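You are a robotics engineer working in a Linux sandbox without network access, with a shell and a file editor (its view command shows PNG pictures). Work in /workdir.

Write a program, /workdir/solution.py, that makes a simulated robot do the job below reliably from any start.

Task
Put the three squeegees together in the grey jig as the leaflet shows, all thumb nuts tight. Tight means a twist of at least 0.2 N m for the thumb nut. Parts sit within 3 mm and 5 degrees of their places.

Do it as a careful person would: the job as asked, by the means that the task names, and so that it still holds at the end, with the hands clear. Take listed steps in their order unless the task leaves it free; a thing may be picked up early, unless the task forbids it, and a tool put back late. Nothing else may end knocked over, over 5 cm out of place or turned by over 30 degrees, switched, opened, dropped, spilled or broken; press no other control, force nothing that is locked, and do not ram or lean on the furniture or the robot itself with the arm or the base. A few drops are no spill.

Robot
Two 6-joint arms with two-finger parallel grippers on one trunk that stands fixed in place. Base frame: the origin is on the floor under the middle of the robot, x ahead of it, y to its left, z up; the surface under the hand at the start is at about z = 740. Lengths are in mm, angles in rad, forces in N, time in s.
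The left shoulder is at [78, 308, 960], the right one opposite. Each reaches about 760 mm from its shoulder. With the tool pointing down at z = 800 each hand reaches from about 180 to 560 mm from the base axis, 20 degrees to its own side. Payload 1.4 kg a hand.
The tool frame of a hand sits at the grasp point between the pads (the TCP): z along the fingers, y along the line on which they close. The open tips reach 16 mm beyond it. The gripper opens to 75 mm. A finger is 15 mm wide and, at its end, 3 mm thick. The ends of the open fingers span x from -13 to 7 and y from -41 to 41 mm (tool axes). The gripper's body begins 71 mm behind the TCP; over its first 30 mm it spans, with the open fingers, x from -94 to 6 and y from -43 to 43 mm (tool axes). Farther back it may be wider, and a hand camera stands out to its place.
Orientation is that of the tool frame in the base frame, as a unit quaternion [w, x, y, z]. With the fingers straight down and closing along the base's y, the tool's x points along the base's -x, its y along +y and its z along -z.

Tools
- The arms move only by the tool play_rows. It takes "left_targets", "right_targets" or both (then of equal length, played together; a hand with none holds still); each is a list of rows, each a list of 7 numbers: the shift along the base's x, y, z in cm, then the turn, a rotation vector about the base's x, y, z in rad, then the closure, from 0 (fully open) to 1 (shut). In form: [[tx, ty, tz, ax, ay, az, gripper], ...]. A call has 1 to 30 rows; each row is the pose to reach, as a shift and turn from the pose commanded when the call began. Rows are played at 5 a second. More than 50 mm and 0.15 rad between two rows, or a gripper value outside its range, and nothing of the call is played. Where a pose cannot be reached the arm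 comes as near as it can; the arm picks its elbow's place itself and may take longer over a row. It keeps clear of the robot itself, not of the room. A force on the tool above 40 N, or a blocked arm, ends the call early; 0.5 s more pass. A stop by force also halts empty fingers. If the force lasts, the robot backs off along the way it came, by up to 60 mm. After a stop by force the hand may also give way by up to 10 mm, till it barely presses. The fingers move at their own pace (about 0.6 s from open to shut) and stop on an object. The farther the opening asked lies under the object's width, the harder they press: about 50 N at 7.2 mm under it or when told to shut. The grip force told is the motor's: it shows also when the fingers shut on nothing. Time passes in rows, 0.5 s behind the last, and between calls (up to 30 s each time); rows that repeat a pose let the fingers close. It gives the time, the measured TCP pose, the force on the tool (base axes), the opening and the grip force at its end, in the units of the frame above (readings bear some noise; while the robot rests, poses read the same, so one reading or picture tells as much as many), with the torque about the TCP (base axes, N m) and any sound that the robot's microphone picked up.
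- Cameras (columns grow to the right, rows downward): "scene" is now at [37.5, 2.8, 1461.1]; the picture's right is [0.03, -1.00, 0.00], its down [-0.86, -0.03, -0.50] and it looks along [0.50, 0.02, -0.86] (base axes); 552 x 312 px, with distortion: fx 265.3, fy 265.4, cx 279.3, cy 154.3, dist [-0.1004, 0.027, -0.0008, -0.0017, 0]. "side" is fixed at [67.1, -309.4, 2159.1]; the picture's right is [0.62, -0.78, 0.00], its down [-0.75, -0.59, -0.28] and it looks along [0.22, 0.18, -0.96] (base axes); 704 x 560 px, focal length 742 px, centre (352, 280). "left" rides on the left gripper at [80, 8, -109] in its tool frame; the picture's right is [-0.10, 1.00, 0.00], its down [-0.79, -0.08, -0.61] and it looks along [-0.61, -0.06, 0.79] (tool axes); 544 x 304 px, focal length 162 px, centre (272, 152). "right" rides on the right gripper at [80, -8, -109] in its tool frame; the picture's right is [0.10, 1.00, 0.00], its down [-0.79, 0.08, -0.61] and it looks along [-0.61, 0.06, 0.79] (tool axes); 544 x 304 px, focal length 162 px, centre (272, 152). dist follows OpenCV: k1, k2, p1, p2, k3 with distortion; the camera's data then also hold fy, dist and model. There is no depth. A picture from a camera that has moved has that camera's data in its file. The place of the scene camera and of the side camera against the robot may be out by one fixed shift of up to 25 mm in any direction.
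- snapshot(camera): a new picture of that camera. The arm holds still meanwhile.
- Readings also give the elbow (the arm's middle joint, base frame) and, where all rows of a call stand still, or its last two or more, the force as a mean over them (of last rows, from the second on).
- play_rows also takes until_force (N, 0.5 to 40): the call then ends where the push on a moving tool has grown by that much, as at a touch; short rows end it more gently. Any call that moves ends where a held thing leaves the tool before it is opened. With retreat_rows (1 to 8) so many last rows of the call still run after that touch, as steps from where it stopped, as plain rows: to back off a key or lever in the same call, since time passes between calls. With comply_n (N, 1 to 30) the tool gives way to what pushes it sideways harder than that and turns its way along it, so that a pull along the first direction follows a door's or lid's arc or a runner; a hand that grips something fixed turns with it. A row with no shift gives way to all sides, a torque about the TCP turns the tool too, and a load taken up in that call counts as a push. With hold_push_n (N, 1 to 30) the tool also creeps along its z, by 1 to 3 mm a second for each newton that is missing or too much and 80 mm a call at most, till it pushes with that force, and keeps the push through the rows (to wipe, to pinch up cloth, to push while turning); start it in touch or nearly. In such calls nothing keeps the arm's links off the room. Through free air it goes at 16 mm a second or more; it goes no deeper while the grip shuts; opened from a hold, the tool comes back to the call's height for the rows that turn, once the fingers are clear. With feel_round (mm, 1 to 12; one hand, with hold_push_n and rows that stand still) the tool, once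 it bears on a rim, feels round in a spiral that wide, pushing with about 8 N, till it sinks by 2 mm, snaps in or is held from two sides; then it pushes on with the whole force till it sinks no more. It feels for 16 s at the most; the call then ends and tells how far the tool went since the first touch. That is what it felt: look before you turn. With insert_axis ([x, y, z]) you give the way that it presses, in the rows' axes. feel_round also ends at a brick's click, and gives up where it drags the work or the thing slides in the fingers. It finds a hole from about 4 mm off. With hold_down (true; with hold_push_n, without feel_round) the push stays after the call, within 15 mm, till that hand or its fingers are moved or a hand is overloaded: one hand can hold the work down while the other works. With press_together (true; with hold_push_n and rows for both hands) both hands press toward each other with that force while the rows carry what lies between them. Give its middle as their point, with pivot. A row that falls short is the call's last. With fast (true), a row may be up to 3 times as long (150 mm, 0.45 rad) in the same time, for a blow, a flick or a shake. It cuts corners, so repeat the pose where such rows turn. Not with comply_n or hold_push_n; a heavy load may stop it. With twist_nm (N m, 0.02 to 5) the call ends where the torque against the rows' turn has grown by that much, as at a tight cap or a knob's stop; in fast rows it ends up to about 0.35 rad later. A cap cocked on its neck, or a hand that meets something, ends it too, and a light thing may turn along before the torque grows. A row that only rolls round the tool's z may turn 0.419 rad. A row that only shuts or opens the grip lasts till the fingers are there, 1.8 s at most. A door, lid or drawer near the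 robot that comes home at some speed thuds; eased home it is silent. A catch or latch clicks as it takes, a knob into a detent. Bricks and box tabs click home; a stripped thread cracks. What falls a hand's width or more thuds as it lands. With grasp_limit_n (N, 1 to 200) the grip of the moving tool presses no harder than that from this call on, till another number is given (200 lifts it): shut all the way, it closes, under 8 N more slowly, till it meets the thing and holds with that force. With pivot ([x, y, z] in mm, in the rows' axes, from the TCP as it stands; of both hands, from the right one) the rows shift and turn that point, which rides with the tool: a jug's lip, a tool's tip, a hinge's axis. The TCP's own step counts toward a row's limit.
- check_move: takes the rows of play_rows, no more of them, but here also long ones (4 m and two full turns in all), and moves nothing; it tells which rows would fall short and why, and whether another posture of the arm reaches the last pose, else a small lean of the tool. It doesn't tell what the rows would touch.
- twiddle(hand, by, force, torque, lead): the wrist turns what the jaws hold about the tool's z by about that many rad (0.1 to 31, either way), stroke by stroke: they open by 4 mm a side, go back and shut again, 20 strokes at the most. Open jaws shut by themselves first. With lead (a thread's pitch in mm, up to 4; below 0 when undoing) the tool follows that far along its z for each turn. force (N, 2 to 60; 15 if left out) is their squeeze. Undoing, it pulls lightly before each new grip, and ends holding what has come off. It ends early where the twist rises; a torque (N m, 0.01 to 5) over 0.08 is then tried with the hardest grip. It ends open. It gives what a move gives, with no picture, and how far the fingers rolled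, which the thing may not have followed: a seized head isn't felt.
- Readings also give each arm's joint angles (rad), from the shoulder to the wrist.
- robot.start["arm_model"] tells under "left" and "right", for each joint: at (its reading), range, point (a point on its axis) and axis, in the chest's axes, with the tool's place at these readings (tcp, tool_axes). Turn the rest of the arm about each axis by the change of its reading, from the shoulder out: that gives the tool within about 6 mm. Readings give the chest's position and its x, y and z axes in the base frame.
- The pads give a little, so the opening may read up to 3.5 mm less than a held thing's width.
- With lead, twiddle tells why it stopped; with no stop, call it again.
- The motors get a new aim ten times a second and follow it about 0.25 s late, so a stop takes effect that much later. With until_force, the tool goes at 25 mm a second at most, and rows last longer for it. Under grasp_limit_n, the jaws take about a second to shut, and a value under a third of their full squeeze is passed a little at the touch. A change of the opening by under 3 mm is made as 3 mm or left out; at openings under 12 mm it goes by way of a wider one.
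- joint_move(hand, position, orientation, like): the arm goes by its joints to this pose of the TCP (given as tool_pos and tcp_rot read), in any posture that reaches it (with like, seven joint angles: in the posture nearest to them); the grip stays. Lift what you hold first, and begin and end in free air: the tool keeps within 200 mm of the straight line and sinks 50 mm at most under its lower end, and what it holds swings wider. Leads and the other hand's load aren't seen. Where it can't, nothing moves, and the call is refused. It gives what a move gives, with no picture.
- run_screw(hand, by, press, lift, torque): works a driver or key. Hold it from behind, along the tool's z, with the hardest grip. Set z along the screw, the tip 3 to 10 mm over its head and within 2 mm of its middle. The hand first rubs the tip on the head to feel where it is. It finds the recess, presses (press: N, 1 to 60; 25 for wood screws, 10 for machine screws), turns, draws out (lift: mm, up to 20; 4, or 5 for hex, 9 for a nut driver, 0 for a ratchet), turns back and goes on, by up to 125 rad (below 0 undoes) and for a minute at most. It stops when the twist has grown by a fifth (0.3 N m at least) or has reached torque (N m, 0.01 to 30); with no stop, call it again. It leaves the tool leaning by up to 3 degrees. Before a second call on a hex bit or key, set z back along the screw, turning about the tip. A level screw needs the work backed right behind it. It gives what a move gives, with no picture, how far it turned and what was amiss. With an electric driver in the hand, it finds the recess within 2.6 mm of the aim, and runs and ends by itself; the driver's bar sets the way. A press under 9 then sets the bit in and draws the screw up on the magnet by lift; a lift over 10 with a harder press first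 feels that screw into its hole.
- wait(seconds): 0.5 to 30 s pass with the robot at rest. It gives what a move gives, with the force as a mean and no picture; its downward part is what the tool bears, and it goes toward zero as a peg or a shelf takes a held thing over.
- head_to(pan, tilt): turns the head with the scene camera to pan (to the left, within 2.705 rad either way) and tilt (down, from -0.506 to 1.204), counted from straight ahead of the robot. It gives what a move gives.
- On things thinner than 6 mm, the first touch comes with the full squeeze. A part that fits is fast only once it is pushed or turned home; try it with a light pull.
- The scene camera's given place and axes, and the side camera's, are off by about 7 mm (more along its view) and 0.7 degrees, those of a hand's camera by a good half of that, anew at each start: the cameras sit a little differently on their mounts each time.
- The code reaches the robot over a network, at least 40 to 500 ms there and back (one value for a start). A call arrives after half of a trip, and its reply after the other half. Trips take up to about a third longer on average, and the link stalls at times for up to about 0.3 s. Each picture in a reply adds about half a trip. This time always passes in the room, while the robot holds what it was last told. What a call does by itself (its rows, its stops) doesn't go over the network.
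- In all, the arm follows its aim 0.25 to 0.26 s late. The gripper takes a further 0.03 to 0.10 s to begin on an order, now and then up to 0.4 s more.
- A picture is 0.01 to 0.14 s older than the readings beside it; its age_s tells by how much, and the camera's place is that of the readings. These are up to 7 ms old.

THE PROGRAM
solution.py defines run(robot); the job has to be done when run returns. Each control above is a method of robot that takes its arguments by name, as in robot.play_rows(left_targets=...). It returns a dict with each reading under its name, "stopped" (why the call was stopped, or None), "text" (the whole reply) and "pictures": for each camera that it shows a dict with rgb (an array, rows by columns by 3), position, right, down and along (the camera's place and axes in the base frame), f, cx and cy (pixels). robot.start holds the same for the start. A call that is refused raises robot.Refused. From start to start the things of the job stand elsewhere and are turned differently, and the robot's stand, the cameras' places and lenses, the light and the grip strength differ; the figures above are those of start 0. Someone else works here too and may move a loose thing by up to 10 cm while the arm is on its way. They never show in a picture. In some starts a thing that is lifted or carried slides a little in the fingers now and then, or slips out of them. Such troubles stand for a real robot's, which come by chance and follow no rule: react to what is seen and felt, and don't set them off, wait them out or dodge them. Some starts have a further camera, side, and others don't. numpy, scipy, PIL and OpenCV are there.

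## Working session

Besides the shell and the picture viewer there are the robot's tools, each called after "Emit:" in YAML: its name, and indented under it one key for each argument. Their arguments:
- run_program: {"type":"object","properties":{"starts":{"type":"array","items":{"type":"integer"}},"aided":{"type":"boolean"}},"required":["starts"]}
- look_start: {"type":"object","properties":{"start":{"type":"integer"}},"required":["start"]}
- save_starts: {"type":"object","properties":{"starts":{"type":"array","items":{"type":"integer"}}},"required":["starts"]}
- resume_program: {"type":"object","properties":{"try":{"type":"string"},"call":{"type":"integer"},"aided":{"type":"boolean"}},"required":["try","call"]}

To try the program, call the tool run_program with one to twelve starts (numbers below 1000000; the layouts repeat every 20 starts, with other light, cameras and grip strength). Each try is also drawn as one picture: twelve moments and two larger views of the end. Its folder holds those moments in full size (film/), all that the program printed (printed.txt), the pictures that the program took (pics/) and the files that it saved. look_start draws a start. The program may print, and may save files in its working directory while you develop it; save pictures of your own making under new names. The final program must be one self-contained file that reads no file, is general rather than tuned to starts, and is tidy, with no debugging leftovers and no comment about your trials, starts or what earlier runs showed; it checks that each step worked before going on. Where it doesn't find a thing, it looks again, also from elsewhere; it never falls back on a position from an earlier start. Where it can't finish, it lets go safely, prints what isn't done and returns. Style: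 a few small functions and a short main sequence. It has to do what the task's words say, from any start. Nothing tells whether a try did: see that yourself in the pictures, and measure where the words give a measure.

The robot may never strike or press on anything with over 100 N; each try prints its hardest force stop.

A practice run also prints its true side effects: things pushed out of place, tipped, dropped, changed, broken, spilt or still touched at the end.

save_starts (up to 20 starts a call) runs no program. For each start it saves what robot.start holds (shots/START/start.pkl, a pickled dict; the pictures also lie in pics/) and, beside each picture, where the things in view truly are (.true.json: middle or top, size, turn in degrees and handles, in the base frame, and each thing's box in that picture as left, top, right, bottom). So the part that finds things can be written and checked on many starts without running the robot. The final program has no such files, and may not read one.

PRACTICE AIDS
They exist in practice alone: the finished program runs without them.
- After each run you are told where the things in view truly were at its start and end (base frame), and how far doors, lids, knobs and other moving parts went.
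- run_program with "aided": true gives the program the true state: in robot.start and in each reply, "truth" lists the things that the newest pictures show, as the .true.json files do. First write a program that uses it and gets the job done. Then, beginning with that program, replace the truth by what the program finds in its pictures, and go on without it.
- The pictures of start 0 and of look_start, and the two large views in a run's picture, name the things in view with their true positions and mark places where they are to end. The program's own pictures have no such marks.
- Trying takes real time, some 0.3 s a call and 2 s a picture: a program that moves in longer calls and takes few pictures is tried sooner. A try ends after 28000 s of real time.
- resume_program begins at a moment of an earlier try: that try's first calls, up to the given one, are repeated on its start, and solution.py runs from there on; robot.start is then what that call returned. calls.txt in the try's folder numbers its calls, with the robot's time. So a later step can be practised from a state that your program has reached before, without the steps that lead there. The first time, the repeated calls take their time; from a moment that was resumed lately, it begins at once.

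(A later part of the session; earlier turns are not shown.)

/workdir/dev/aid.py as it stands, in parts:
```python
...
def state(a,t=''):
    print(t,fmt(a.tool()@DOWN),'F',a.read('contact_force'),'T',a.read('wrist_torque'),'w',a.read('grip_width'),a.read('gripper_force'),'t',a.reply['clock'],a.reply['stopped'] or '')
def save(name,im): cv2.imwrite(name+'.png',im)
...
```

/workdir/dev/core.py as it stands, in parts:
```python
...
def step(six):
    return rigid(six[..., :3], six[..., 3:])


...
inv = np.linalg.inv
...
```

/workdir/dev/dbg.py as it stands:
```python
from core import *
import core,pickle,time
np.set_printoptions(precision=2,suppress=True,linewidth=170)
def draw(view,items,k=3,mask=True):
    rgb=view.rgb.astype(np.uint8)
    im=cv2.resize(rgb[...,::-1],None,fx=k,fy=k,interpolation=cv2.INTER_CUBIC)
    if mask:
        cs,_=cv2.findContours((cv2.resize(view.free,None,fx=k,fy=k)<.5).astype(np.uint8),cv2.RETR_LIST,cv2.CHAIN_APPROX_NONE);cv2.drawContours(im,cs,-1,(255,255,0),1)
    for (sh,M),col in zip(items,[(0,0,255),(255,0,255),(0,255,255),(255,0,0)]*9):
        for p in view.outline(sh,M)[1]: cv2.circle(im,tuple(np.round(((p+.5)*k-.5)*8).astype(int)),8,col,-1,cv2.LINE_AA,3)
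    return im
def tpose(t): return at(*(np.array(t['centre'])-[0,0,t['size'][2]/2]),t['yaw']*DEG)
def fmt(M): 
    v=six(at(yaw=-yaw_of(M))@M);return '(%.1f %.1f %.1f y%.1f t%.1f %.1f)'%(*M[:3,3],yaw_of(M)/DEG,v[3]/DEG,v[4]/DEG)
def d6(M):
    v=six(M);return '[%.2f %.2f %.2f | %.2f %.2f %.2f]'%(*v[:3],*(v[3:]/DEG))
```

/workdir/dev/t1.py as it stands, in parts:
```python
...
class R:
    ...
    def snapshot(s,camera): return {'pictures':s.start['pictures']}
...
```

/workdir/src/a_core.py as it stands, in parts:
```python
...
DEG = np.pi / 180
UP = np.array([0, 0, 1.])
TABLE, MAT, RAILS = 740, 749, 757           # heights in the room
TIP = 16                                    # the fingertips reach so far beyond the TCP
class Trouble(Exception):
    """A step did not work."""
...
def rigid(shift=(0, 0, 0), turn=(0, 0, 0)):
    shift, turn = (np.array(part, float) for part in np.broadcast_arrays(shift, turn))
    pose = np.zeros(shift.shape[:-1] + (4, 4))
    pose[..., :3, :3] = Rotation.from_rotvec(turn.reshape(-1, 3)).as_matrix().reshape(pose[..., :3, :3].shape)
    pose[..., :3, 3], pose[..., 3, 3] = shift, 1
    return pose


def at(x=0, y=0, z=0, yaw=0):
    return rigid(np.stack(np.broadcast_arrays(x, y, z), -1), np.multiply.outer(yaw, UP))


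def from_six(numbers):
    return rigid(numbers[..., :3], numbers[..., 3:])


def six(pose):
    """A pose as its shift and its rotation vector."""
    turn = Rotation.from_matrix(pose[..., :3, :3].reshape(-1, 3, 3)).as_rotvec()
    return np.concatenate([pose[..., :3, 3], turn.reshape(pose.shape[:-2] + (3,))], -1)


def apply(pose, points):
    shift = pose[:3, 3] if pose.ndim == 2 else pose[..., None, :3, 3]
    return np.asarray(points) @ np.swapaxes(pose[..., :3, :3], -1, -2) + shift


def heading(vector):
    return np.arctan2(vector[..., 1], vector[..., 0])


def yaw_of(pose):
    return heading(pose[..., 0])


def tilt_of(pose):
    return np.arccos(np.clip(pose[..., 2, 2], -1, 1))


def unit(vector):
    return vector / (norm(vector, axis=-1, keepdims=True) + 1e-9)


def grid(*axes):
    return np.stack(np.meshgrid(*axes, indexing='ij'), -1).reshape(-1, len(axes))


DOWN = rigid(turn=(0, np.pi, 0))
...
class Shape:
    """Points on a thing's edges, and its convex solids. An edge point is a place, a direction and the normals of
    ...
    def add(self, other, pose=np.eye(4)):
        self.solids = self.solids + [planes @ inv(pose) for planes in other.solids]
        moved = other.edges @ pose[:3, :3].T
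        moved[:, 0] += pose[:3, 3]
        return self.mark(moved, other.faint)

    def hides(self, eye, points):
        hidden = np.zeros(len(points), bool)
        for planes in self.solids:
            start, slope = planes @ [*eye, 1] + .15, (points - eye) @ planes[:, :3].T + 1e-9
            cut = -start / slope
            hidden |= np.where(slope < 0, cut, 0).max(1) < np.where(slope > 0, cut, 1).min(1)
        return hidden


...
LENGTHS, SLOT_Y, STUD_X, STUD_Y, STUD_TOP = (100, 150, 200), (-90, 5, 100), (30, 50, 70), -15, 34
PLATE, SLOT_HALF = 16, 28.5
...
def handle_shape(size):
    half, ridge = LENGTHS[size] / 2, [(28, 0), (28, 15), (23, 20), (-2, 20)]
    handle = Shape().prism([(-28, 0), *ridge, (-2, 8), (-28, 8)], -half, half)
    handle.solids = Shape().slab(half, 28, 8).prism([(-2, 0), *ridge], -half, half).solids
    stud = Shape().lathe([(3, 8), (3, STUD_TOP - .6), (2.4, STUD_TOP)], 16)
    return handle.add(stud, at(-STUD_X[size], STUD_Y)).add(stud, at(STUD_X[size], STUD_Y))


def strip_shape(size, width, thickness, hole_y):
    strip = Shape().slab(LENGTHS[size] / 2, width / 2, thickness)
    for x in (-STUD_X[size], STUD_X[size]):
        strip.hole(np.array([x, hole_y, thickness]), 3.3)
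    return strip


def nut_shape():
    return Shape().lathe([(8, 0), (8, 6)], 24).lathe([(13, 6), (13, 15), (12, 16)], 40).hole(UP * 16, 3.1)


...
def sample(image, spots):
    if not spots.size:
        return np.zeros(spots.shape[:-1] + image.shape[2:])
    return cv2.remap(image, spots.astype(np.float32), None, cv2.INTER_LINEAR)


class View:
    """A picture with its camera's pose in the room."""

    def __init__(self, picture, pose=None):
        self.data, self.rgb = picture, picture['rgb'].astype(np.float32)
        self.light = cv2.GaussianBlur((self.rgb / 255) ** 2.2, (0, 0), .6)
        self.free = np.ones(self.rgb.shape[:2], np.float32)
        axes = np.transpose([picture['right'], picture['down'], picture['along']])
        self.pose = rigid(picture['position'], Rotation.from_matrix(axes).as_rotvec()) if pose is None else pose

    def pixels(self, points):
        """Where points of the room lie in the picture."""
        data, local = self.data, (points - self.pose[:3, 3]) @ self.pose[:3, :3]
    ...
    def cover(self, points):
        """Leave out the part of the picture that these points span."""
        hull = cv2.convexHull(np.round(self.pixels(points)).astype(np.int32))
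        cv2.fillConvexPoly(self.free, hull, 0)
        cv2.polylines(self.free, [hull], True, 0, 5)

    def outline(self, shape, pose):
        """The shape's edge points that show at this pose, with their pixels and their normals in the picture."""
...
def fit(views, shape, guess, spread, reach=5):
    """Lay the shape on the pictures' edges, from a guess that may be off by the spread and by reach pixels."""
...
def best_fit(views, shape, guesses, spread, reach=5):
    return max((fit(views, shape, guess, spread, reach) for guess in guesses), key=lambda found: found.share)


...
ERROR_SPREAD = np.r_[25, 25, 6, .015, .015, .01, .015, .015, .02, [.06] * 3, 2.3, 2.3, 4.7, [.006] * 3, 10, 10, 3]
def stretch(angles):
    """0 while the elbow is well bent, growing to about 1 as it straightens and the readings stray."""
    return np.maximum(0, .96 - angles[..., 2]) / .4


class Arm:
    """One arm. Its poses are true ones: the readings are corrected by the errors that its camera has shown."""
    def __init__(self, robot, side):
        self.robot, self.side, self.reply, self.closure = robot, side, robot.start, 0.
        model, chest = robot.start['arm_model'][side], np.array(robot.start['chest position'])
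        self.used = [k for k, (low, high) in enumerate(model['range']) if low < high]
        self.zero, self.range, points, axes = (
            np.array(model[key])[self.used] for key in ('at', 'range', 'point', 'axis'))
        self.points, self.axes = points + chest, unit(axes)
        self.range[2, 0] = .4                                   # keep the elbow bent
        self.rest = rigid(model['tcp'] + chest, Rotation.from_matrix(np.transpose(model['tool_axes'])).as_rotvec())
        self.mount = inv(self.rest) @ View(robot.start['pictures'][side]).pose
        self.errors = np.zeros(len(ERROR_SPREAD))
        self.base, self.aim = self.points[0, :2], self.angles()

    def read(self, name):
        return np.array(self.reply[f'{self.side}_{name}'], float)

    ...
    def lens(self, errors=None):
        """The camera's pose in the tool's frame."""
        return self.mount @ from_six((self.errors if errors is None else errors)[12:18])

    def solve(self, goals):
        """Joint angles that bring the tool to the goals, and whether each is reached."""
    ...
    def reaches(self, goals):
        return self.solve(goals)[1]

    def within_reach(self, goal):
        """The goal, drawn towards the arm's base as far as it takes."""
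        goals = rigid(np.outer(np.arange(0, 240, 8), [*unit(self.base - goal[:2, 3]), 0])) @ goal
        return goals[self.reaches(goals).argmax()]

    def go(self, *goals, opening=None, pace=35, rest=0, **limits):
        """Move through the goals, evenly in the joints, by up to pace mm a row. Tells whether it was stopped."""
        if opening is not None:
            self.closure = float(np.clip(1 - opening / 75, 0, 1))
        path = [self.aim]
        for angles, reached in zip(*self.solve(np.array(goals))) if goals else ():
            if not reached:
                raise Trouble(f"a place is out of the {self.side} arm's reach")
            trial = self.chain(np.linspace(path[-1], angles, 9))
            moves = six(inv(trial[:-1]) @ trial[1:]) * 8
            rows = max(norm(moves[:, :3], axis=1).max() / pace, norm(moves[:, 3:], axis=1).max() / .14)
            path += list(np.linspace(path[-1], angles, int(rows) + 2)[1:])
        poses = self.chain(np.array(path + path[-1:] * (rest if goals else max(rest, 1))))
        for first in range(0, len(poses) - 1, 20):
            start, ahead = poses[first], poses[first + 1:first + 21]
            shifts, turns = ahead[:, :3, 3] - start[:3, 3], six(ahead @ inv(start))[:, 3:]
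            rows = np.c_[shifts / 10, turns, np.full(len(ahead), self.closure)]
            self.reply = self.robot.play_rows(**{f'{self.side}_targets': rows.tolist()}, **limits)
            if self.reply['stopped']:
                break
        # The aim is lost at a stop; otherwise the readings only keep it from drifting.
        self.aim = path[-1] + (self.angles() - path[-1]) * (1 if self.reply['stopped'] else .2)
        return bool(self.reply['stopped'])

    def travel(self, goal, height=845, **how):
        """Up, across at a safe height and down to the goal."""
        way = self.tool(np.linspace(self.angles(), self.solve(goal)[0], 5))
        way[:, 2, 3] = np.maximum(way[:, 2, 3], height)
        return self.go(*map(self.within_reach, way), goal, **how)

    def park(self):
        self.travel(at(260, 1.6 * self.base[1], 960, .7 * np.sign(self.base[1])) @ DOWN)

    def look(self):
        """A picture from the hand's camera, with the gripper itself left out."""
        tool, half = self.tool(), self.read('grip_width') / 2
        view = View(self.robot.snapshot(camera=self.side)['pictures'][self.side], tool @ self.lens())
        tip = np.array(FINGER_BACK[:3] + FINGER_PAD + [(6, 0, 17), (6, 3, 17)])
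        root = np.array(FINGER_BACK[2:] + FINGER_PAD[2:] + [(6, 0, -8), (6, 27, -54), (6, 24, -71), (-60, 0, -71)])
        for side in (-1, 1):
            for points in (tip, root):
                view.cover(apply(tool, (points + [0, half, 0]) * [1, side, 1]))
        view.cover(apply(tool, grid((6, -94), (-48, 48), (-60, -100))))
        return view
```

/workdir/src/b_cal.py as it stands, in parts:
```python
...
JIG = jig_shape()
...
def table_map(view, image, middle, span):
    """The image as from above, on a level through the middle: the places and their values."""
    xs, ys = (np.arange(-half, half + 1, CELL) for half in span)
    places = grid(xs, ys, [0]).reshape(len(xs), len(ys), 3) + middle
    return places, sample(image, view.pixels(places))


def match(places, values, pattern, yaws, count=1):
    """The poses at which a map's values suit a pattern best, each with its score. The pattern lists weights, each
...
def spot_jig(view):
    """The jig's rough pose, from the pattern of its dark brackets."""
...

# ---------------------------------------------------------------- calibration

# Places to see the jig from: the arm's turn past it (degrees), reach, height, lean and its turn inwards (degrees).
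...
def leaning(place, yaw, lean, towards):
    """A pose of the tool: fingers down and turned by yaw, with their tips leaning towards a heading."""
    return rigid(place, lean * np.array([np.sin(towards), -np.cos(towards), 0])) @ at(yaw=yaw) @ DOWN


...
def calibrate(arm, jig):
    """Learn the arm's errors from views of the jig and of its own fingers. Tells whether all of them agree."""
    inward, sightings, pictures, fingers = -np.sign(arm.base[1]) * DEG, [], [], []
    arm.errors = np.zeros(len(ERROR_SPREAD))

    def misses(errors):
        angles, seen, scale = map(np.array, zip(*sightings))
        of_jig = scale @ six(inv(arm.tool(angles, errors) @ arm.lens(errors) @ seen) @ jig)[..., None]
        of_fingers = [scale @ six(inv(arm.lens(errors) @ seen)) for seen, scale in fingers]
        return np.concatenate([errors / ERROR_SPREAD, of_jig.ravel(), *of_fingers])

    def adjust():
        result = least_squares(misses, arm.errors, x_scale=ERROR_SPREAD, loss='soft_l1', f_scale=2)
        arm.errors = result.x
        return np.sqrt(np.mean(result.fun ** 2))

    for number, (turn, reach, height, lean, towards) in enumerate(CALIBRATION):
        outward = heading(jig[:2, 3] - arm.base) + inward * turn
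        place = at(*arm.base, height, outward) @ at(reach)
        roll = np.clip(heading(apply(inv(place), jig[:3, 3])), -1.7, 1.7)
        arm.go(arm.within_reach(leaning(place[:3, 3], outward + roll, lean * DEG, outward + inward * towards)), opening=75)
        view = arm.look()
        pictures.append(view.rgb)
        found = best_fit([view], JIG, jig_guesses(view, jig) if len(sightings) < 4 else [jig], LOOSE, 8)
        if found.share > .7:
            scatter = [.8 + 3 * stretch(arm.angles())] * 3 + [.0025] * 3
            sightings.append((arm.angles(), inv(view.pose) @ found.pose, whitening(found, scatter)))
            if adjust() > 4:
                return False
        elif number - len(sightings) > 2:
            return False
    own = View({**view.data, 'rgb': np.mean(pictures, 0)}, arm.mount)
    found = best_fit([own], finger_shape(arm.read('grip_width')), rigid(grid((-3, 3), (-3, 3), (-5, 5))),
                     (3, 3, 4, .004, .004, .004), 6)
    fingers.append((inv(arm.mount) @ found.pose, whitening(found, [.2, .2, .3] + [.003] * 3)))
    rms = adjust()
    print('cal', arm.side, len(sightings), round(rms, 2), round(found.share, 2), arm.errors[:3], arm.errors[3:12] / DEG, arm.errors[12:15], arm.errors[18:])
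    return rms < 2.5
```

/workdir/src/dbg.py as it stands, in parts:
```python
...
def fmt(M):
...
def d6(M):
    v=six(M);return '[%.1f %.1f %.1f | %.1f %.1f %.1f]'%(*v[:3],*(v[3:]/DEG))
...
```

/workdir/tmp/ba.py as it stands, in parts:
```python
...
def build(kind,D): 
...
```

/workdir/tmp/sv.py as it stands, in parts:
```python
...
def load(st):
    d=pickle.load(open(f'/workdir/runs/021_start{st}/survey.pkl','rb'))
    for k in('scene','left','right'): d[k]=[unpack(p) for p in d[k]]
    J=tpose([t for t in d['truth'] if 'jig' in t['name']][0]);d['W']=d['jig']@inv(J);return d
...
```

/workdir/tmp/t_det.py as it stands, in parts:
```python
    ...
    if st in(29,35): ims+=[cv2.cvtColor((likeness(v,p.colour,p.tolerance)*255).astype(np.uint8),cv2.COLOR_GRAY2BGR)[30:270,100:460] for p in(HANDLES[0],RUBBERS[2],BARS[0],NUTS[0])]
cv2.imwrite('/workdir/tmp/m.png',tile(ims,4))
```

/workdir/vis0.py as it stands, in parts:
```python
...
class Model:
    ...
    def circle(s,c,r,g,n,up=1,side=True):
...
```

```bash
cd /workdir && python3 - <<'E'
import re
p='src/a_core.py';s=open(p).read()
s=s.replace('''def from_six(numbers):''','''def raised(pose, height):
    return at(z=height) @ pose


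def from_six(numbers):''')
s=s.replace('''    """A picture with its camera's pose in the room."""

    def __init__(self, picture, pose=None):
        self.data, self.rgb = picture, picture['rgb'].astype(np.float32)''','''    """A picture with its camera's pose in the room, and the colour in which that camera shows the jig's grey."""

    def __init__(self, picture, pose=None, grey=None):
        self.data, self.rgb, self.grey = picture, picture['rgb'].astype(np.float32), grey''')
s=s.replace('''        self.errors = np.zeros(len(ERROR_SPREAD))
        self.base, self.aim = self.points[0, :2], self.angles()
''','''        self.errors, self.grey, self.aim = np.zeros(len(ERROR_SPREAD)), None, self.angles()

    @property
    def base(self):
        return self.points[0, :2] + self.errors[:2]
''')
s=s.replace('''    def go(self, *goals, opening=None, pace=35, rest=0, **limits):''','''    def go(self, *goals, opening=None, pace=35, rest=0, follow=.2, **limits):''')
s=s.replace('''(1 if self.reply['stopped'] else .2)''','''(1 if self.reply['stopped'] else follow)''')
s=s.replace('''        self.travel(at(260, 1.6 * self.base[1], 960, .7 * np.sign(self.base[1])) @ DOWN)
''','''        aside = at(260, 1.6 * self.base[1], 960, .7 * np.sign(self.base[1])) @ DOWN
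        if norm(self.tool() - aside) > 50:
            self.travel(aside)
''')
s=s.replace('''['pictures'][self.side], tool @ self.lens())''','''['pictures'][self.side], tool @ self.lens(), self.grey)''')
s=s.replace('''    def hides(self, eye, points):''','''    def points(self, pose):
        return apply(pose, self.edges[:, 0])

    def hides(self, eye, points):''')
open(p,'w').write(s)

p='src/b_cal.py';s=open(p).read()
s=s.replace('''# ---------------------------------------------------------------- calibration
''','''def plate_colour(view, jig):
    spots = view.pixels(apply(jig, grid(np.arange(-120, 121, 10), np.arange(-140, 141, 10), [PLATE])))[None]
    return np.median(sample(view.rgb, spots)[sample(view.free, spots) > .99], 0)


# ---------------------------------------------------------------- calibration
''')
s=s.replace('''        if found.share > .7:
''','''        if found.share > .7:
            arm.grey = arm.grey if sightings else plate_colour(view, found.pose)
''')
s=s.replace('''    rms = adjust()
    print('cal', arm.side, len(sightings), round(rms, 2), round(found.share, 2), arm.errors[:3], arm.errors[3:12] / DEG, arm.errors[12:15], arm.errors[18:])
    return rms < 2.5
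''','''    log('cal', arm.side, len(sightings), round(adjust(), 2), round(found.share, 2), arm.errors[:3], arm.errors[3:12] / DEG, arm.errors[12:15], arm.errors[18:]) #D
    return adjust() < 2.5
''')
open(p,'w').write(s)
E
cat > src/c_parts.py <<'E'


# ---------------------------------------------------------------- the parts

SIZES = ('short', 'medium', 'long')
LEANS = np.arange(-35, 36, 5) * DEG
ALL_ROUND = np.arange(0, 360, 20) * DEG


def grips(place, depth, yaws=(0, np.pi), leans=LEANS):
    """Poses of the tool with its fingertips so far past a place, leaning about the line on which they close."""
    yaw, lean = grid(yaws, leans).T
    return at(*place, yaw) @ DOWN @ rigid(turn=np.outer(lean, [0, -1, 0])) @ at(2, 0, depth - TIP)


class Part:
    """A part of one of the squeegees. Of each kind, colour and tolerance hold log(red / green), log(blue / green) and
    log(green) against the jig's grey; width lies between the fingers; twins are the yaws at which it looks the same;
    and it is lined up at hover and let go at release above its seat."""

    def __init__(self, slot, name, shape, size, seat):
        self.slot, self.name, self.shape, self.size = slot, f'{SIZES[slot]} {name}', shape, np.array(size)
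        self.seat = at(0, SLOT_Y[slot], PLATE) @ at(*seat)

    def guesses(self, rough):
        return rough @ at(yaw=np.array([0, np.pi]))


class Handle(Part):
    colour, tolerance, spread = (.25, -.39, -.3), (.08, .09, .7), (20, 20, 8, .06, .08, .3)
    width, grips, twins, hover, release = 30, grips((0, 13, 16.5), 6.5), np.zeros(1), 14, 0

    def __init__(self, slot):
        super().__init__(slot, 'handle', handle_shape(slot), (LENGTHS[slot], 56, 20), (0, 0, 0))


class Rubber(Part):
    tolerance, spread = (.13, .2, .5), (20, 20, 8, .02, .04, .3)
    width, grips, twins, hover, release = 42, grips((0, 0, 3), 4), np.zeros(1), 30, 13.5

    def __init__(self, slot):
        super().__init__(slot, 'rubber', strip_shape(slot, 42, 7, 9), (LENGTHS[slot], 42, 7), (0, STUD_Y - 9, 8))
        self.colour = ((-.42, .4, -.3), (-.6, -.43, 0), (.45, -.85, -.1))[slot]


class Bar(Part):
    colour, tolerance, spread = (0, 0, .25), (.1, .1, .17), Rubber.spread
    width, grips, twins, hover, release = 22, Rubber.grips, np.array([0, np.pi]), 23, 6.5

    def __init__(self, slot):
        super().__init__(slot, 'bar', strip_shape(slot, 22, 5, 0), (LENGTHS[slot], 22, 5), (0, STUD_Y, 15))


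class Nut(Part):
    colour, tolerance, spread = (.21, -.9, -.4), (.12, .22, .7), (8, 8, 8, .2, .2, .01)
    width, grips, twins, hover, release = 26, grips((0, 0, 11), 5.5, [0]), ALL_ROUND, 18, 3

    def __init__(self, slot, side):
        name = f"squeegee's {'left' if side < 0 else 'right'} nut"
        super().__init__(slot, name, nut_shape(), (24, 24, 16), (side * STUD_X[slot], STUD_Y, 20))

    def guesses(self, rough):
        """Upright, upside down, toppled or on its rim."""
        yaw, tilt = np.r_[[(0, 0), (0, np.pi)], grid(np.arange(0, 360, 30), (50, 90)) * DEG].T
        return rough @ at(z=10, yaw=yaw) @ rigid(turn=np.outer(tilt, [0, 1, 0])) @ at(z=-10)


PARTS = [kind(slot) for kind in (Handle, Rubber, Bar) for slot in range(3)]
PARTS += [Nut(slot, side) for slot in range(3) for side in (-1, 1)]


def likeness(view, colour, tolerance):
    """For each pixel, from 0 to 1, how like the colour it is."""
    red, green, blue = cv2.split(np.log((cv2.GaussianBlur(view.rgb, (0, 0), .7) + 8) / (view.grey + 8)))
    miss = (np.dstack([red - green, blue - green, np.minimum(green, .25)]) - colour) / tolerance
    return np.exp(-.5 * np.square(miss).sum(2)).astype(np.float32) * view.free


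def spot(view, part, middle, span, count):
    """The likeliest rough poses of the part within span of the middle."""
    x, y, z = part.size / 2
    places, values = table_map(view, likeness(view, part.colour, part.tolerance), middle + UP * z, span)
    values = cv2.morphologyEx(np.minimum(1.4 * values, 1), cv2.MORPH_CLOSE, np.ones((5, 5)))
    pattern = [(.5, [(0, 0, x, y)]), (.5, [(end * (x - 7), 0, 5, y) for end in (-1, 1)]),
               (-.5, [(end * (x + 8), 0, 6, y) for end in (-1, 1)]),
               (-.5, [(0, side * (y + 7), x, 5) for side in (-1, 1)])]
    matches = match(places, values, pattern, np.arange(0, 180 if x > y else 1, 3) * DEG, count)
    return [pose @ at(z=-z) for pose, score in matches if score > .25]


def free_places(view, part, yaw):
    """Poses on the handles' mat at which the part would have room."""
    mat, nuts = likeness(view, (-.05, -.09, -.38), (.04, .06, .35)), likeness(view, Nut.colour, Nut.tolerance)
    places, values = table_map(view, np.float32(mat > .2) - 8 * (nuts > .3), (390, 330, MAT), (150, 200))
    pattern = [(1, [(0, 0, part.size[0] / 2 + 10, part.size[1] / 2 + 10)])]
    poses, scores = map(np.array, zip(*match(places, values.astype(np.float32), pattern, [yaw], 8)))
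    return poses[scores > scores[0] - .04]
E
cat > src/d_bench.py <<'E'


# ---------------------------------------------------------------- the bench

# Points of the gripper that come near things when it leans: on its fingers, its body and its camera.
GRIPPER = np.r_[grid((6, -42), (-38, 38), [-36]), grid((6, -44, -94), (-43, 0, 43), [-71]),
                grid((60, 115), (-25, 25), [-85])]


@dataclass
class Plan:
    arm: Arm
    source: np.ndarray                      # the part's pose where it lies
    grip: np.ndarray                        # the tool's pose on the part
    goal: np.ndarray                        # the part's pose where it is to go
    effort: float


class Bench:
    """The robot, the jig and the parts that are in it so far."""

    def __init__(self, robot):
        self.robot, self.arms = robot, [Arm(robot, 'left'), Arm(robot, 'right')]
        self.jig, self.home, self.grey, self.fitted = None, None, None, []

    def overview(self, pan=0):
        """A picture from the head, with the arms out of the way."""
        for arm in self.arms:
            arm.park()
        self.robot.head_to(pan=pan, tilt=1)
        return View(self.robot.snapshot(camera='scene')['pictures']['scene'], grey=self.grey)

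    def find_jig(self):
        for pan in (0, .3, -.3):
            view = self.overview(pan)
            found = spot_jig(view)
            log('jig', fmt(found.pose), round(found.share, 2)) #D
            if found.share > .3:
                self.jig, self.grey = found.pose, plate_colour(view, found.pose) if self.grey is None else self.grey
                return self.jig
        raise Trouble('the jig is not to be seen')

    def nearer_arm(self, pose):
        return min(self.arms, key=lambda arm: norm(pose[:2, 3] - arm.base))

    def view_from_above(self, arm, pose, height):
        """A picture from the hand, with the fingers so high over a thing."""
        offset = pose[:2, 3] - arm.base
        lean = np.clip(norm(offset) / 400 - 1, 0, .5)
        tool = leaning(pose[:3, 3] + UP * (height + TIP), heading(offset), lean, heading(offset))
        arm.travel(arm.within_reach(tool), opening=75)
        return arm.look()

    def searches(self):
        """Pictures of the table: from the head, then from the hands."""
        for pan in (0, .55, -.55):
            yield self.overview(pan)
        for arm in self.arms:
            for x, y in ((300, .3), (450, .8), (450, 1.4), (280, 1.3)):
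                yield self.view_from_above(arm, at(x, y * arm.base[1], MAT), 170)
            arm.park()

    def spot_loose(self, view, part, middle, span, count):
        """Rough poses of the part, with those of its kind that are in the jig left out."""
        for other in self.fitted:
            if type(other) is type(part):
                view.cover(other.shape.points(self.jig @ other.seat))
        return spot(view, part, middle, span, count)

    def examine(self, part, rough):
        """The part's pose from close by, or None if it isn't there."""
        arm = self.nearer_arm(rough)
        for _ in range(2):
            view = self.view_from_above(arm, rough, part.size[2] + 18 + part.size[0] / 5)
            near = self.spot_loose(view, part, np.r_[rough[:2, 3], MAT], (60, 60), 3)
            if not near:
                break
            offset, rough = min(((norm(pose[:2, 3] - rough[:2, 3]), pose) for pose in near), key=lambda pair: pair[0])
            if offset < 30:
                found = best_fit([view], part.shape, part.guesses(rough), part.spread, 8)
                found = fit([view], part.shape, found.pose, part.spread, 4)
                shot('examine', view, part, found, rough) #D
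                if found.share > .6:
                    return found.pose
                break
        arm.park()

    def find(self, part):
        for view in self.searches():
            for rough in self.spot_loose(view, part, np.array([450, 0, MAT]), (310, 620), 3):
                pose = self.examine(part, rough)
                if pose is not None:
                    return pose
        raise Trouble(f'the {part.name} is not to be found')

    def see_seat(self, view, part):
        """The part's seat as this picture shows it: by the jig, and then by the squeegee, which has play in it."""
        work, stack = Shape().add(JIG), Shape()
        for other in self.fitted:
            work.add(other.shape, other.seat)
            if other.slot == part.slot:
                stack.add(other.shape, inv(part.seat) @ other.seat)
        found = fit([view], work, self.jig, (10, 10, 6, .02, .02, .04), 8)
        shot('jig', view, work, found, self.jig) #D
        if found.share < .5:
            raise Trouble('the jig is not where it was')
        self.jig, stack.solids = found.pose, Shape().add(work, inv(part.seat)).solids
        found = fit([view], stack, self.jig @ part.seat, (.6, .6, .2, .001, .001, .006), 2)
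        shot('seat', view, stack, found, self.jig @ part.seat) #D
        return found.pose

    def effort(self, arm, tools):
        """How awkward these poses of the tool are: infinite if near the end of its reach or too near other things."""
        points = apply(inv(self.jig) @ tools, GRIPPER)
        over_work = np.zeros(points.shape[:-1], bool)
        for part in self.fitted:
            over_work |= (abs(points[..., :2] - part.seat[:2, 3]) < part.size[:2] / 2 + 12).all(-1)
        clear = (points[..., 2] > np.where(over_work, PLATE + 42, 28)).all(-1)
        efforts, tools = np.full(clear.shape, np.inf), tools[clear]
        if clear.any():
            beyond = at(*(10 * unit(tools[:, :2, 3] - arm.base)).T, 50) @ tools
            angles, reached = arm.solve(np.array([tools, beyond]))
            awkward = stretch(angles[0]) ** 2 + (tilt_of(tools @ DOWN) / .6) ** 2 + (angles[0, :, 5] / 2.3) ** 4
            efforts[clear] = np.where(reached.all(0), awkward, np.inf)
        return efforts

    def plan(self, sources, options, goals):
        """The easiest way to take a thing from one of its equal poses, with one of the grips, to one of the goals."""
        plans = []
        for arm in self.arms:
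            here = self.effort(arm, sources[:, None] @ options)
            usable = np.isfinite(here).any(0)
            there = self.effort(arm, goals[:, None] @ options[usable])
            for grip, start, end in zip(options[usable], here.T[usable], there.T):
                plans.append(Plan(arm, sources[start.argmin()], grip, goals[end.argmin()], start.min() + end.min()))
        return min((plan for plan in plans if plan.effort < np.inf), key=lambda plan: plan.effort, default=None)
E
cat > src/e_steps.py <<'E'


# ---------------------------------------------------------------- taking and placing

def lower(arm, goal, force=4):
    """Go gently down to the goal or to a touch. A stop may be the joints' friction, so it has to come twice."""
    for _ in range(3):
        before = arm.tool()[2, 3]
        if not arm.go(goal, pace=2.5, until_force=force) or before - arm.tool()[2, 3] < 1.5:
            break
    log('  lowered', d6(inv(goal @ DOWN) @ arm.tool() @ DOWN), arm.read('contact_force'), arm.reply['stopped']) #D


def pick(part, plan, width):
    """Take the part and lift it. Gives its pose in the tool's frame."""
    arm, pose = plan.arm, plan.source
    arm.travel(raised(pose @ plan.grip, 28), opening=width + 14)
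    for reach in (10, 4, 4):
        view = arm.look()
        found = fit([view], part.shape, pose, (8, 8, 4, .01, .01, part.spread[5]), reach)
        shot('pick', view, part, found, pose) #D
        if found.share < .5:
            raise Trouble(f'the {part.name} is not where it was')
        pose = found.pose
        if norm(arm.tool() - raised(pose @ plan.grip, 15)) < 1.2:
            break
        arm.go(raised(pose @ plan.grip, 15))
    lower(arm, pose @ plan.grip, 6)
    short = (arm.tool() - pose @ plan.grip)[2, 3]
    if short > 5:
        raise Trouble(f'the fingers do not get down to the {part.name}')
    arm.go(opening=0, rest=3)
    log('  gripped', round(short, 1), arm.read('grip_width'), d6(plan.grip @ inv(arm.tool()) @ pose)) #D
    check_grip(arm, part, width)
    arm.go(raised(arm.tool(), 45), pace=15)
    check_grip(arm, part, width)
    return inv(raised(pose @ plan.grip, short)) @ pose


def check_grip(arm, part, width):
    if not width - 4.5 < arm.read('grip_width') < width + 2:
        raise Trouble(f'the {part.name} is not in the fingers')


def let_go(arm, height=30):
    arm.go(opening=min(75, arm.read('grip_width') + 12), rest=2)
    arm.go(raised(arm.tool(), height), pace=15)


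def set_down(arm, goal):
    arm.travel(raised(goal, 15))
    lower(arm, raised(goal, -2))
    let_go(arm)


def see_hold(view, arm, part, hold):
    """The part's pose in the fingers, in which it may have slid. It is then left out of the picture."""
    check_grip(arm, part, part.width)
    tool = arm.tool()
    found = fit([view], part.shape, tool @ hold, (3, .5, 1, .01, .04, .008), 5)
    shot('hold', view, part, found, tool @ hold) #D
    if found.share < .5:
        slides = tool @ hold @ at(np.arange(-16, 17, 8))
        found = best_fit([view], part.shape, slides, (5, .5, 4, .01, .2, .008), 8)
        shot('slid', view, part, found, tool @ hold) #D
    if found.share < .5:
        raise Trouble(f'the {part.name} does not show in the fingers')
    view.cover(part.shape.points(found.pose))
    return inv(tool) @ found.pose


def gap(part, pose, seat):
    """How far the part's ends are from their places, at most: across and in height."""
    ends = np.outer((-1, 1), [max(part.size[0] / 2 - 20, 0), 0, 0])
    miss = apply(pose, ends) - apply(seat, ends)
    return norm(miss[:, :2], axis=1).max(), miss[:, 2].max()


def insert(bench, part, plan, hold):
    """Line the held part up over its seat and lower it. Where it doesn't go in, try a little to the side."""
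    arm, twin, seen = plan.arm, inv(bench.jig @ part.seat) @ plan.goal, hold
    arm.travel(raised(plan.goal @ inv(hold), part.hover + 12))
    for aside in (0, 0), (1, 0), (-1, 0), (0, 1), (0, -1), (2, 0), (-2, 0), (1, 1), (-1, -1), (1, -1), (-1, 1):
        for _ in range(5):
            view = arm.look()
            seen = see_hold(view, arm, part, hold)
            seat = bench.see_seat(view, part) @ twin @ at(*np.multiply(aside, 1.2))
            across, height = gap(part, arm.tool() @ seen, seat)
            log('  line', aside, round(across, 2), round(height, 1), d6(inv(seat) @ arm.tool() @ seen)) #D
            if across < .5 and height < part.hover + 3:
                break
            arm.go(raised(seat, part.hover) @ inv(seen))
        lower(arm, raised(seat, part.release - 1) @ inv(seen))
        view = arm.look()
        seen = see_hold(view, arm, part, hold)
        across, height = gap(part, arm.tool() @ seen, bench.see_seat(view, part) @ twin)
        log('  down', round(across, 2), round(height, 1)) #D
        if across < 3 and height < (part.release + part.hover) / 2 - 3.5:
            return let_go(arm)
        arm.go(raised(seat, part.hover) @ inv(seen), pace=10)
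    raise Trouble(f'the {part.name} does not go into its place')


def check_seated(bench, arm, part, slack):
    view = arm.look()
    seat = bench.see_seat(view, part)
    found = best_fit([view], part.shape, [seat, raised(seat, 5)], (.5, .5, 5, .01, .04, .008), 4)
    shot('seated', view, part, found, seat) #D
    across, height = gap(part, found.pose, seat)
    if found.share < .4 or across > 2.5 or height > slack:
        raise Trouble(f'the {part.name} does not sit in its place')


# ---------------------------------------------------------------- bringing things within reach

def drag(arm, start, end, opening):
    """Take the fingers, and what lies in their way, from one pose to another. The joints' give is made up for."""
    arm.travel(raised(start, 20), opening=opening)
    lower(arm, start)
    way, lag = six(inv(start) @ end), 0
    steps = int(norm(way[:3]) / 8) + 1
    for share in np.minimum(np.arange(1, steps + 4) / steps, 1):
        wanted = arm.solve(start @ from_six(share * way))[0]
        if arm.go(arm.within_reach(arm.tool(wanted + lag)), pace=8, follow=0):
            break
        lag += .6 * (wanted - arm.angles())
        log('  drag', round(share, 2), (arm.tool() - arm.tool(wanted))[:3, 3], arm.read('contact_force'), (arm.tool(wanted + lag) - arm.tool(wanted))[:3, 3]) #D
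    arm.go(rigid(5 * unit((start - end)[:3, 3])) @ arm.tool(), pace=10)
    arm.go(raised(arm.tool(), 30), pace=15)


def pull_nearer(bench, pose, shape, hook, distance):
    """Pull a thing towards the robot by an edge at the hook, with the straight side of two open fingers."""
    back = 0 if pose[0, 1] > 0 else np.pi
    options = grips(hook, 0, [back + np.pi / 2], LEANS[LEANS >= 0])
    plan = bench.plan(pose[None], options, (at(-distance) @ pose)[None])
    if plan is None:
        raise Trouble('a thing lies out of reach')
    plan.arm.travel(raised(pose @ plan.grip, 45), opening=75)
    view = plan.arm.look()
    found = fit([view], shape, pose, (10, 10, 6, .02, .02, .1), 10)
    shot('pull', view, shape, found, pose) #D
    if found.share < .5:
        raise Trouble('a thing is not where it was')
    start = at(*found.pose[:3, 3], yaw_of(found.pose)) @ plan.grip
    drag(plan.arm, start, at(-distance) @ start, 75)


def fetch_jig(bench):
    """The far studs are beyond the hands' reach, so the empty jig is pulled nearer by its short slot."""
    jig = bench.find_jig()
    beyond = jig[0, 3] - np.mean([arm.base[0] for arm in bench.arms]) - 315
    if beyond > 20:
        bench.home = jig if bench.home is None else bench.home
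        pull_nearer(bench, jig, JIG, (0, SLOT_Y[0] - np.sign(jig[0, 1]) * (SLOT_HALF - 15), PLATE + 2.5), beyond + 10)
        raise Trouble('the jig does not come nearer')


def return_jig(bench):
    """Push the jig back to where it stood."""
    jig = bench.find_jig()
    way = bench.home[:3, 3] - jig[:3, 3]
    if norm(way) > 15:
        options = grips((0, -np.sign(jig[0, 1]) * 165, 8), 0)
        plan = bench.plan(jig[None], options, (rigid(way + 10 * unit(way)) @ jig)[None])
        if plan is None:
            raise Trouble('the jig is out of reach')
        drag(plan.arm, jig @ plan.grip, plan.goal @ plan.grip, 0)
        raise Trouble('the jig does not go back')


def resting(shape, poses, height):
    """The poses, set down on a level."""
    return raised(poses, height - shape.points(poses)[..., 2].min(-1))


def plan_stopover(bench, part, pose):
    """A handle goes to a free place on its mat, by its ridge or a stud; a nut onto the jig's plate, as upright as may be."""
    if isinstance(part, Handle):
        goals = free_places(bench.overview(), part, yaw_of(bench.jig))
        goals = np.concatenate([goals @ at(yaw=yaw) for yaw in (0, np.pi)])
        studs = [grips((side * STUD_X[part.slot], STUD_Y, 24), 7, (-np.pi / 2, np.pi / 2)) for side in (-1, 1)]
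        for options, width in ((part.grips, part.width), (np.concatenate(studs), 6)):
            if plan := bench.plan(pose[None], options, goals):
                return plan, width
    else:
        upright = tilt_of(pose) < 20 * DEG
        sources = pose @ at(yaw=ALL_ROUND if upright else heading(pose[2]) + np.array([0, np.pi]))
        options = grips((0, 0, 11), 5.5, [0], LEANS if upright else np.arange(-180, 180, 5) * DEG)
        stand = min((bench.jig @ at(x, -75, PLATE) for x in (-97, 97)), key=lambda place: abs(place[1, 3]))
        for tilt in np.array([0, 10, 20, 30, 50, 90, 105]) * DEG:
            goals = np.concatenate([stand @ at(yaw=ALL_ROUND) @ rigid(turn=(0, way * tilt, 0)) for way in (-1, 1)])
            if plan := bench.plan(sources, options, resting(part.shape, goals, stand[2, 3])):
                return plan, part.width
    raise Trouble(f'the {part.name} lies out of reach')


def rearrange(bench, part, pose):
    """Make a part that can't go straight to its seat easier to take."""
    if isinstance(part, (Rubber, Bar)):
        return pull_nearer(bench, pose, part.shape, (0, np.sign(pose[0, 1]) * (part.width / 2 + 13), 2), 65)
    plan, width = plan_stopover(bench, part, pose)
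    log(' stopover', plan.arm.side, fmt(plan.source @ plan.grip @ DOWN), fmt(plan.goal), fmt(plan.goal @ plan.grip @ DOWN), round(plan.effort, 2)) #D
    set_down(plan.arm, plan.goal @ inv(pick(part, plan, width)))


# ---------------------------------------------------------------- the steps

def prepare_arm(bench, arm):
    jig = bench.find_jig()
    if not calibrate(arm, jig) or norm(bench.find_jig() - jig) > 6:
        raise Trouble(f"the {arm.side} hand's views of the jig disagree")


def place(bench, part):
    pose = bench.find(part)
    askew = tilt_of(pose) > (8 * DEG if isinstance(part, Nut) else 25 * DEG)
    pose = at(*pose[:3, 3], yaw_of(pose)) if tilt_of(pose) < (8 if isinstance(part, Nut) else 3) * DEG else pose
    twins = at(yaw=part.twins)
    plan = None if askew else bench.plan(pose @ twins, part.grips, bench.jig @ part.seat @ twins)
    if plan is None:
        rearrange(bench, part, pose)
        raise Trouble(f'the {part.name} cannot be taken as it lies')
    log(' plan', plan.arm.side, fmt(plan.source @ plan.grip @ DOWN), fmt(plan.goal @ plan.grip @ DOWN), round(plan.effort, 2)) #D
    for arm in bench.arms:
        if arm is not plan.arm:
            arm.park()
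    hold = pick(part, plan, part.width)
    try:
        insert(bench, part, plan, hold)
    except Trouble:
        if plan.arm.read('grip_width') > 4:
            set_down(plan.arm, plan.source @ inv(hold))
        raise
    check_seated(bench, plan.arm, part, 7 if isinstance(part, Nut) else 2.5)
    bench.fitted.append(part)


def tighten(bench, nut):
    """Turn the nut down stroke by stroke, until the wrist feels it tight."""
    arm = bench.nearer_arm(bench.jig @ nut.seat)
    for other in bench.arms:
        if other is not arm:
            other.park()
    seat = bench.jig @ nut.seat
    yaws = heading(seat[:2, 3] - arm.base) + np.arange(112.5, -113, -7.5) * DEG
    stroke = grips((0, 0, 11), 5.5, yaws, [10 * DEG])
    stroke = stroke[arm.reaches(at(*seat[:3, 3] + UP * 5) @ stroke)]
    middle = len(stroke) // 2
    arm.travel(at(*seat[:3, 3] + UP * 25) @ stroke[middle], opening=40)
    for _ in range(2):
        seat = bench.see_seat(arm.look(), nut)
        arm.go(at(*seat[:3, 3] + UP * 19) @ stroke[middle])
    axis = at(*seat[:3, 3] + UP * 4)
    lower(arm, axis @ stroke[middle])
    back = stroke[middle::-1]
    for number in range(14):
        arm.go(*axis @ back, opening=40)
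        arm.go(opening=0, rest=2)
        check_grip(arm, nut, nut.width)
        path = raised(axis @ stroke, np.linspace(0, -.6, len(stroke)))
        stopped = arm.go(*path[1:], twist_nm=.25)
        reached = norm(path[:, :3, 0] - arm.tool()[:3, 0], axis=1).argmin()
        log('  stroke', number, reached, len(stroke), (arm.tool() - path[reached])[:3, 3], arm.read('contact_force'), arm.read('wrist_torque'), arm.read('grip_width'), arm.reply['stopped']) #D
        if stopped:
            for k in range(8):
                arm.go(rigid(axis[:3, 3]) @ at(yaw=-4 * DEG * (k + 1)) @ rigid(-axis[:3, 3]) @ path[reached], rest=2, follow=0)
                log('   step', k, fmt(arm.tool() @ DOWN), arm.read('contact_force'), arm.read('wrist_torque'), arm.reply['stopped']) #D
                if abs(arm.read('wrist_torque')[2]) > .45 or reached > len(stroke) - 5:
                    break
        arm.go(opening=40, rest=2)
        if stopped and reached <= len(stroke) - 5:
            arm.go(raised(arm.tool(), 30), pace=15)
            return check_seated(bench, arm, nut, 2)
        axis, back = raised(axis, -.6 if axis[2, 3] > seat[2, 3] + .3 else 0), stroke[reached::-1]
    raise Trouble(f'the {nut.name} does not get tight')


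def persist(step, bench, *things, tries=8):
    """Do a step; after a trouble, let go and begin it again."""
    for remaining in range(tries - 1, -1, -1):
        try:
            log('==', step.__name__, *(getattr(thing, 'name', '') for thing in things), 't', max(arm.reply['clock'] for arm in bench.arms)) #D
            return step(bench, *things)
        except Trouble as trouble:
            log('TROUBLE', trouble) #D
            for arm in bench.arms:
                if arm.closure == 1:
                    let_go(arm)
            if not remaining:
                raise
E
cat > src/x_dev.py <<'E'
class Spy:
    def __init__(s,r,n=0): s.r=r;s.start=r.start;s.n=n
    def __getattr__(s,k):
        def f(**kw):
            s.n+=1;rep=getattr(s.r,k)(**kw);s.last=rep
            if k=='snapshot': rep['pictures'][kw['camera']]['call']=s.n
            if rep.get('stopped') and not('until_force' in kw or 'twist_nm' in kw): log('STOP',s.n,rep['stopped'])
            for l in rep.get('text','').splitlines():
                if any(w in l for w in('sound','short','heard','microphone')): log('TEXT',s.n,l[:200])
            return rep
        return f
LOG=open('log.txt','w');SHOTS=[];SPY=[None]
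def log(*a): print(*a,file=LOG,flush=True)
def shot(tag,view,thing,found,guess):
    shape=getattr(thing,'shape',thing);name=getattr(thing,'name','')
    log('   ~%d'%view.data['call'],tag,name,round(found.share,2),d6(inv(guess)@found.pose),fmt(found.pose) if tag in('examine','pull') else '')
    pts,spots,_=view.outline(shape,found.pose)
    SHOTS.append(dict(tag=tag,name=name,call=view.data['call'],cam=view.pose,grey=view.grey,free=np.packbits(view.free>.5),guess=guess,pose=found.pose,share=found.share,spots=spots.astype(np.float32)))
def checkpoint(b,k):
    pickle.dump(dict(start={q:v for q,v in START.items()},jig=b.jig,home=b.home,grey=b.grey,fitted=[PARTS.index(p) for p in b.fitted],k=k,
        arms=[(a.errors,a.grey,a.aim,a.closure) for a in b.arms]),open('state_%d.pkl'%b.robot.n,'wb'));log('CHECKPOINT',b.robot.n)
def steps(b):
    S=[(prepare_arm,a) for a in b.arms]+[(fetch_jig,)]
    for p in PARTS:
        S.append((place,p))
        if isinstance(p,Nut): S.append((tighten,p))
    return S+[(return_jig,)]
def run(robot):
    global START
    t0=time.time();k0=0
    if RESUME:
        st=pickle.load(open('/workdir/runs/%s/state_%d.pkl'%RESUME,'rb'));spy=Spy(robot,RESUME[1]);now=robot.start;START=spy.start=st['start'];b=Bench(spy)
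        b.jig,b.home,b.grey,b.fitted,k0=st['jig'],st['home'],st['grey'],[PARTS[i] for i in st['fitted']],st['k']
        for a,s in zip(b.arms,st['arms']): a.errors,a.grey,a.aim,a.closure=s;a.reply=now
    else: b=Bench(Spy(robot));START=robot.start
    try:
        for k,(f,*a) in enumerate(steps(b)):
            if k<k0 or k in SKIP: continue
            if k>=STOP: break
            if k>=2:
                b.robot.wait(seconds=.5);checkpoint(b,k)
            persist(f,b,*a,tries=TRIES)
    except Trouble as e: print('NOT DONE',e)
    finally:
        pickle.dump(SHOTS,open('shots.pkl','wb'));print('real',round(time.time()-t0),'cpu',round(time.process_time()))
    for a in b.arms: a.park()
E
cat > build.sh <<'E'
#!/bin/bash
# build.sh            -> the final file
# build.sh 'settings' -> the development file
cd /workdir
if [ $# -gt 0 ]; then (cat src/[a-e]_*.py src/dbg.py; echo 'RESUME=None;SKIP=();STOP=99;TRIES=4'; echo "$1"; cat src/x_dev.py) > solution.py
else cat src/[a-f]_*.py | grep -v '#D$' > solution.py; fi
python3 -m py_compile solution.py
E
cat > tmp/sh.py <<'E'
# sh.py run [filters: tag / call numbers / lo-hi] : montage of logged fits
import sys,pickle,glob,cv2,numpy as np
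run=glob.glob('/workdir/runs/'+sys.argv[1]+'*')[0];S=pickle.load(open(run+'/shots.pkl','rb'));A=sys.argv[2:]
opt=dict(a.split('=') for a in A if '=' in a);A=[a for a in A if '=' not in a]
k=float(opt.get('k',2));cols=int(opt.get('c',3));crop=list(map(int,opt.get('crop','130,40,420,260').split(',')))
tags=[a for a in A if not a[0].isdigit()];calls=set()
for a in A:
    if a[0].isdigit(): lo,hi=(a.split('-')*2)[:2];calls|=set(range(int(lo),int(hi)+1))
sel=[s for s in S if (not tags or s['tag'] in tags) and (not calls or s['call'] in calls) and opt.get('n','') in s['name']]
ims={}
for s in sel:
    f=glob.glob(run+'/pics/%03d_*.png'%s['call'])
    if not f: continue
    if s['call'] not in ims: ims[s['call']]=[cv2.resize(cv2.imread(f[0]),None,fx=k,fy=k,interpolation=cv2.INTER_CUBIC),[],None]
    im,t,_=ims[s['call']];col=[(0,0,255),(255,0,255),(255,255,0),(255,0,0)][len(t)%4];t.append('%s %.2f'%(s['tag'],s['share']))
    if len(s['spots']): ims[s['call']][2]=s['spots'].mean(0)
    if 'raw' not in opt:
        for p in s['spots']: cv2.circle(im,tuple(np.round(((p+.5)*k-.5)*8).astype(int)),5,col,-1,cv2.LINE_AA,3)
out=[]
for c,(im,t,m) in ims.items():
    x0,y0,x1,y1=crop
    if 'r' in opt and m is not None:
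        r=int(opt['r']);x0,y0=int(np.clip(m[0]-r,0,544-2*r)),int(np.clip(m[1]-r,0,304-2*r));x1,y1=x0+2*r,y0+2*r
    im=im[int(y0*k):int(y1*k),int(x0*k):int(x1*k)].copy();cv2.putText(im,'%d '%c+' '.join(t),(3,14),0,.45,(0,255,255),1);out.append(im)
H=max(i.shape[0] for i in out);W=max(i.shape[1] for i in out);out=[cv2.copyMakeBorder(i,0,H-i.shape[0],0,W-i.shape[1],0) for i in out[:int(opt.get('max',24))]]
while len(out)%cols: out.append(out[0]*0)
cv2.imwrite('/workdir/tmp/m.png',np.vstack([np.hstack(out[r:r+cols]) for r in range(0,len(out),cols)]));print(len(out))
E
./build.sh 'STOP=6' && echo ok
```

```text
ok
```

Emit:
run_program:
  starts: [0]

```text
start 0: the program ran to its end; ended at 590 s after 335 calls; force stops 0; side effects: none; picture: runs/024_start0/film.png
truly, at the start (base frame, mm): squeegee jig middle [500.0, -50.0, 752.0], turned -90.0 degrees; long squeegee handle middle [624.0, 318.0, 766.0], turned -91.0 degrees; orange squeegee rubber middle [636.0, -367.0, 760.0], turned -89.0 degrees; long clamp bar middle [433.0, -370.0, 759.0], turned -89.0 degrees; medium squeegee handle middle [527.0, 240.0, 766.0], turned -88.0 degrees; green squeegee rubber middle [568.0, -368.0, 760.0], turned -89.0 degrees; medium clamp bar middle [383.0, -370.0, 759.0], turned -89.0 degrees; short squeegee handle middle [440.0, 237.0, 766.0], turned -88.0 degrees; blue squeegee rubber middle [500.0, -369.0, 760.0], turned -89.0 degrees; short clamp bar middle [333.0, -371.0, 759.0], turned -89.0 degrees; thumb nut middle [506.0, 383.0, 748.0], turned 176.0 degrees; thumb nut middle [445.0, 371.0, 752.0], turned 81.0 degrees; thumb nut middle [312.0, 343.0, 757.0], turned 95.0 degrees; thumb nut middle [540.0, 131.0, 757.0], turned -157.0 degrees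; thumb nut middle [380.0, 276.0, 757.0], turned 171.0 degrees; thumb nut middle [320.0, 298.0, 757.0], turned -5.0 degrees
truly, at the end (base frame, mm): squeegee jig middle [374.0, -53.0, 751.0], turned -92.0 degrees; long squeegee handle middle [473.0, -56.0, 773.0], turned -92.0 degrees; orange squeegee rubber middle [636.0, -367.0, 760.0], turned -89.0 degrees; long clamp bar middle [433.0, -370.0, 759.0], turned -89.0 degrees; medium squeegee handle middle [379.0, -54.0, 772.0], turned -92.0 degrees; green squeegee rubber middle [568.0, -368.0, 760.0], turned -89.0 degrees; medium clamp bar middle [383.0, -370.0, 759.0], turned -89.0 degrees; short squeegee handle middle [284.0, -51.0, 771.0], turned -92.0 degrees; blue squeegee rubber middle [500.0, -369.0, 760.0], turned -89.0 degrees; short clamp bar middle [333.0, -371.0, 759.0], turned -89.0 degrees; thumb nut middle [506.0, 383.0, 748.0], turned 176.0 degrees; thumb nut middle [445.0, 371.0, 752.0], turned 82.0 degrees; thumb nut middle [312.0, 343.0, 757.0], turned 95.0 degrees; thumb nut middle [540.0, 131.0, 757.0], turned -157.0 degrees; thumb nut middle [380.0, 276.0, 757.0], turned 171.0 degrees; thumb nut middle [320.0, 298.0, 757.0], turned -5.0 degrees
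real 441 cpu 31
```

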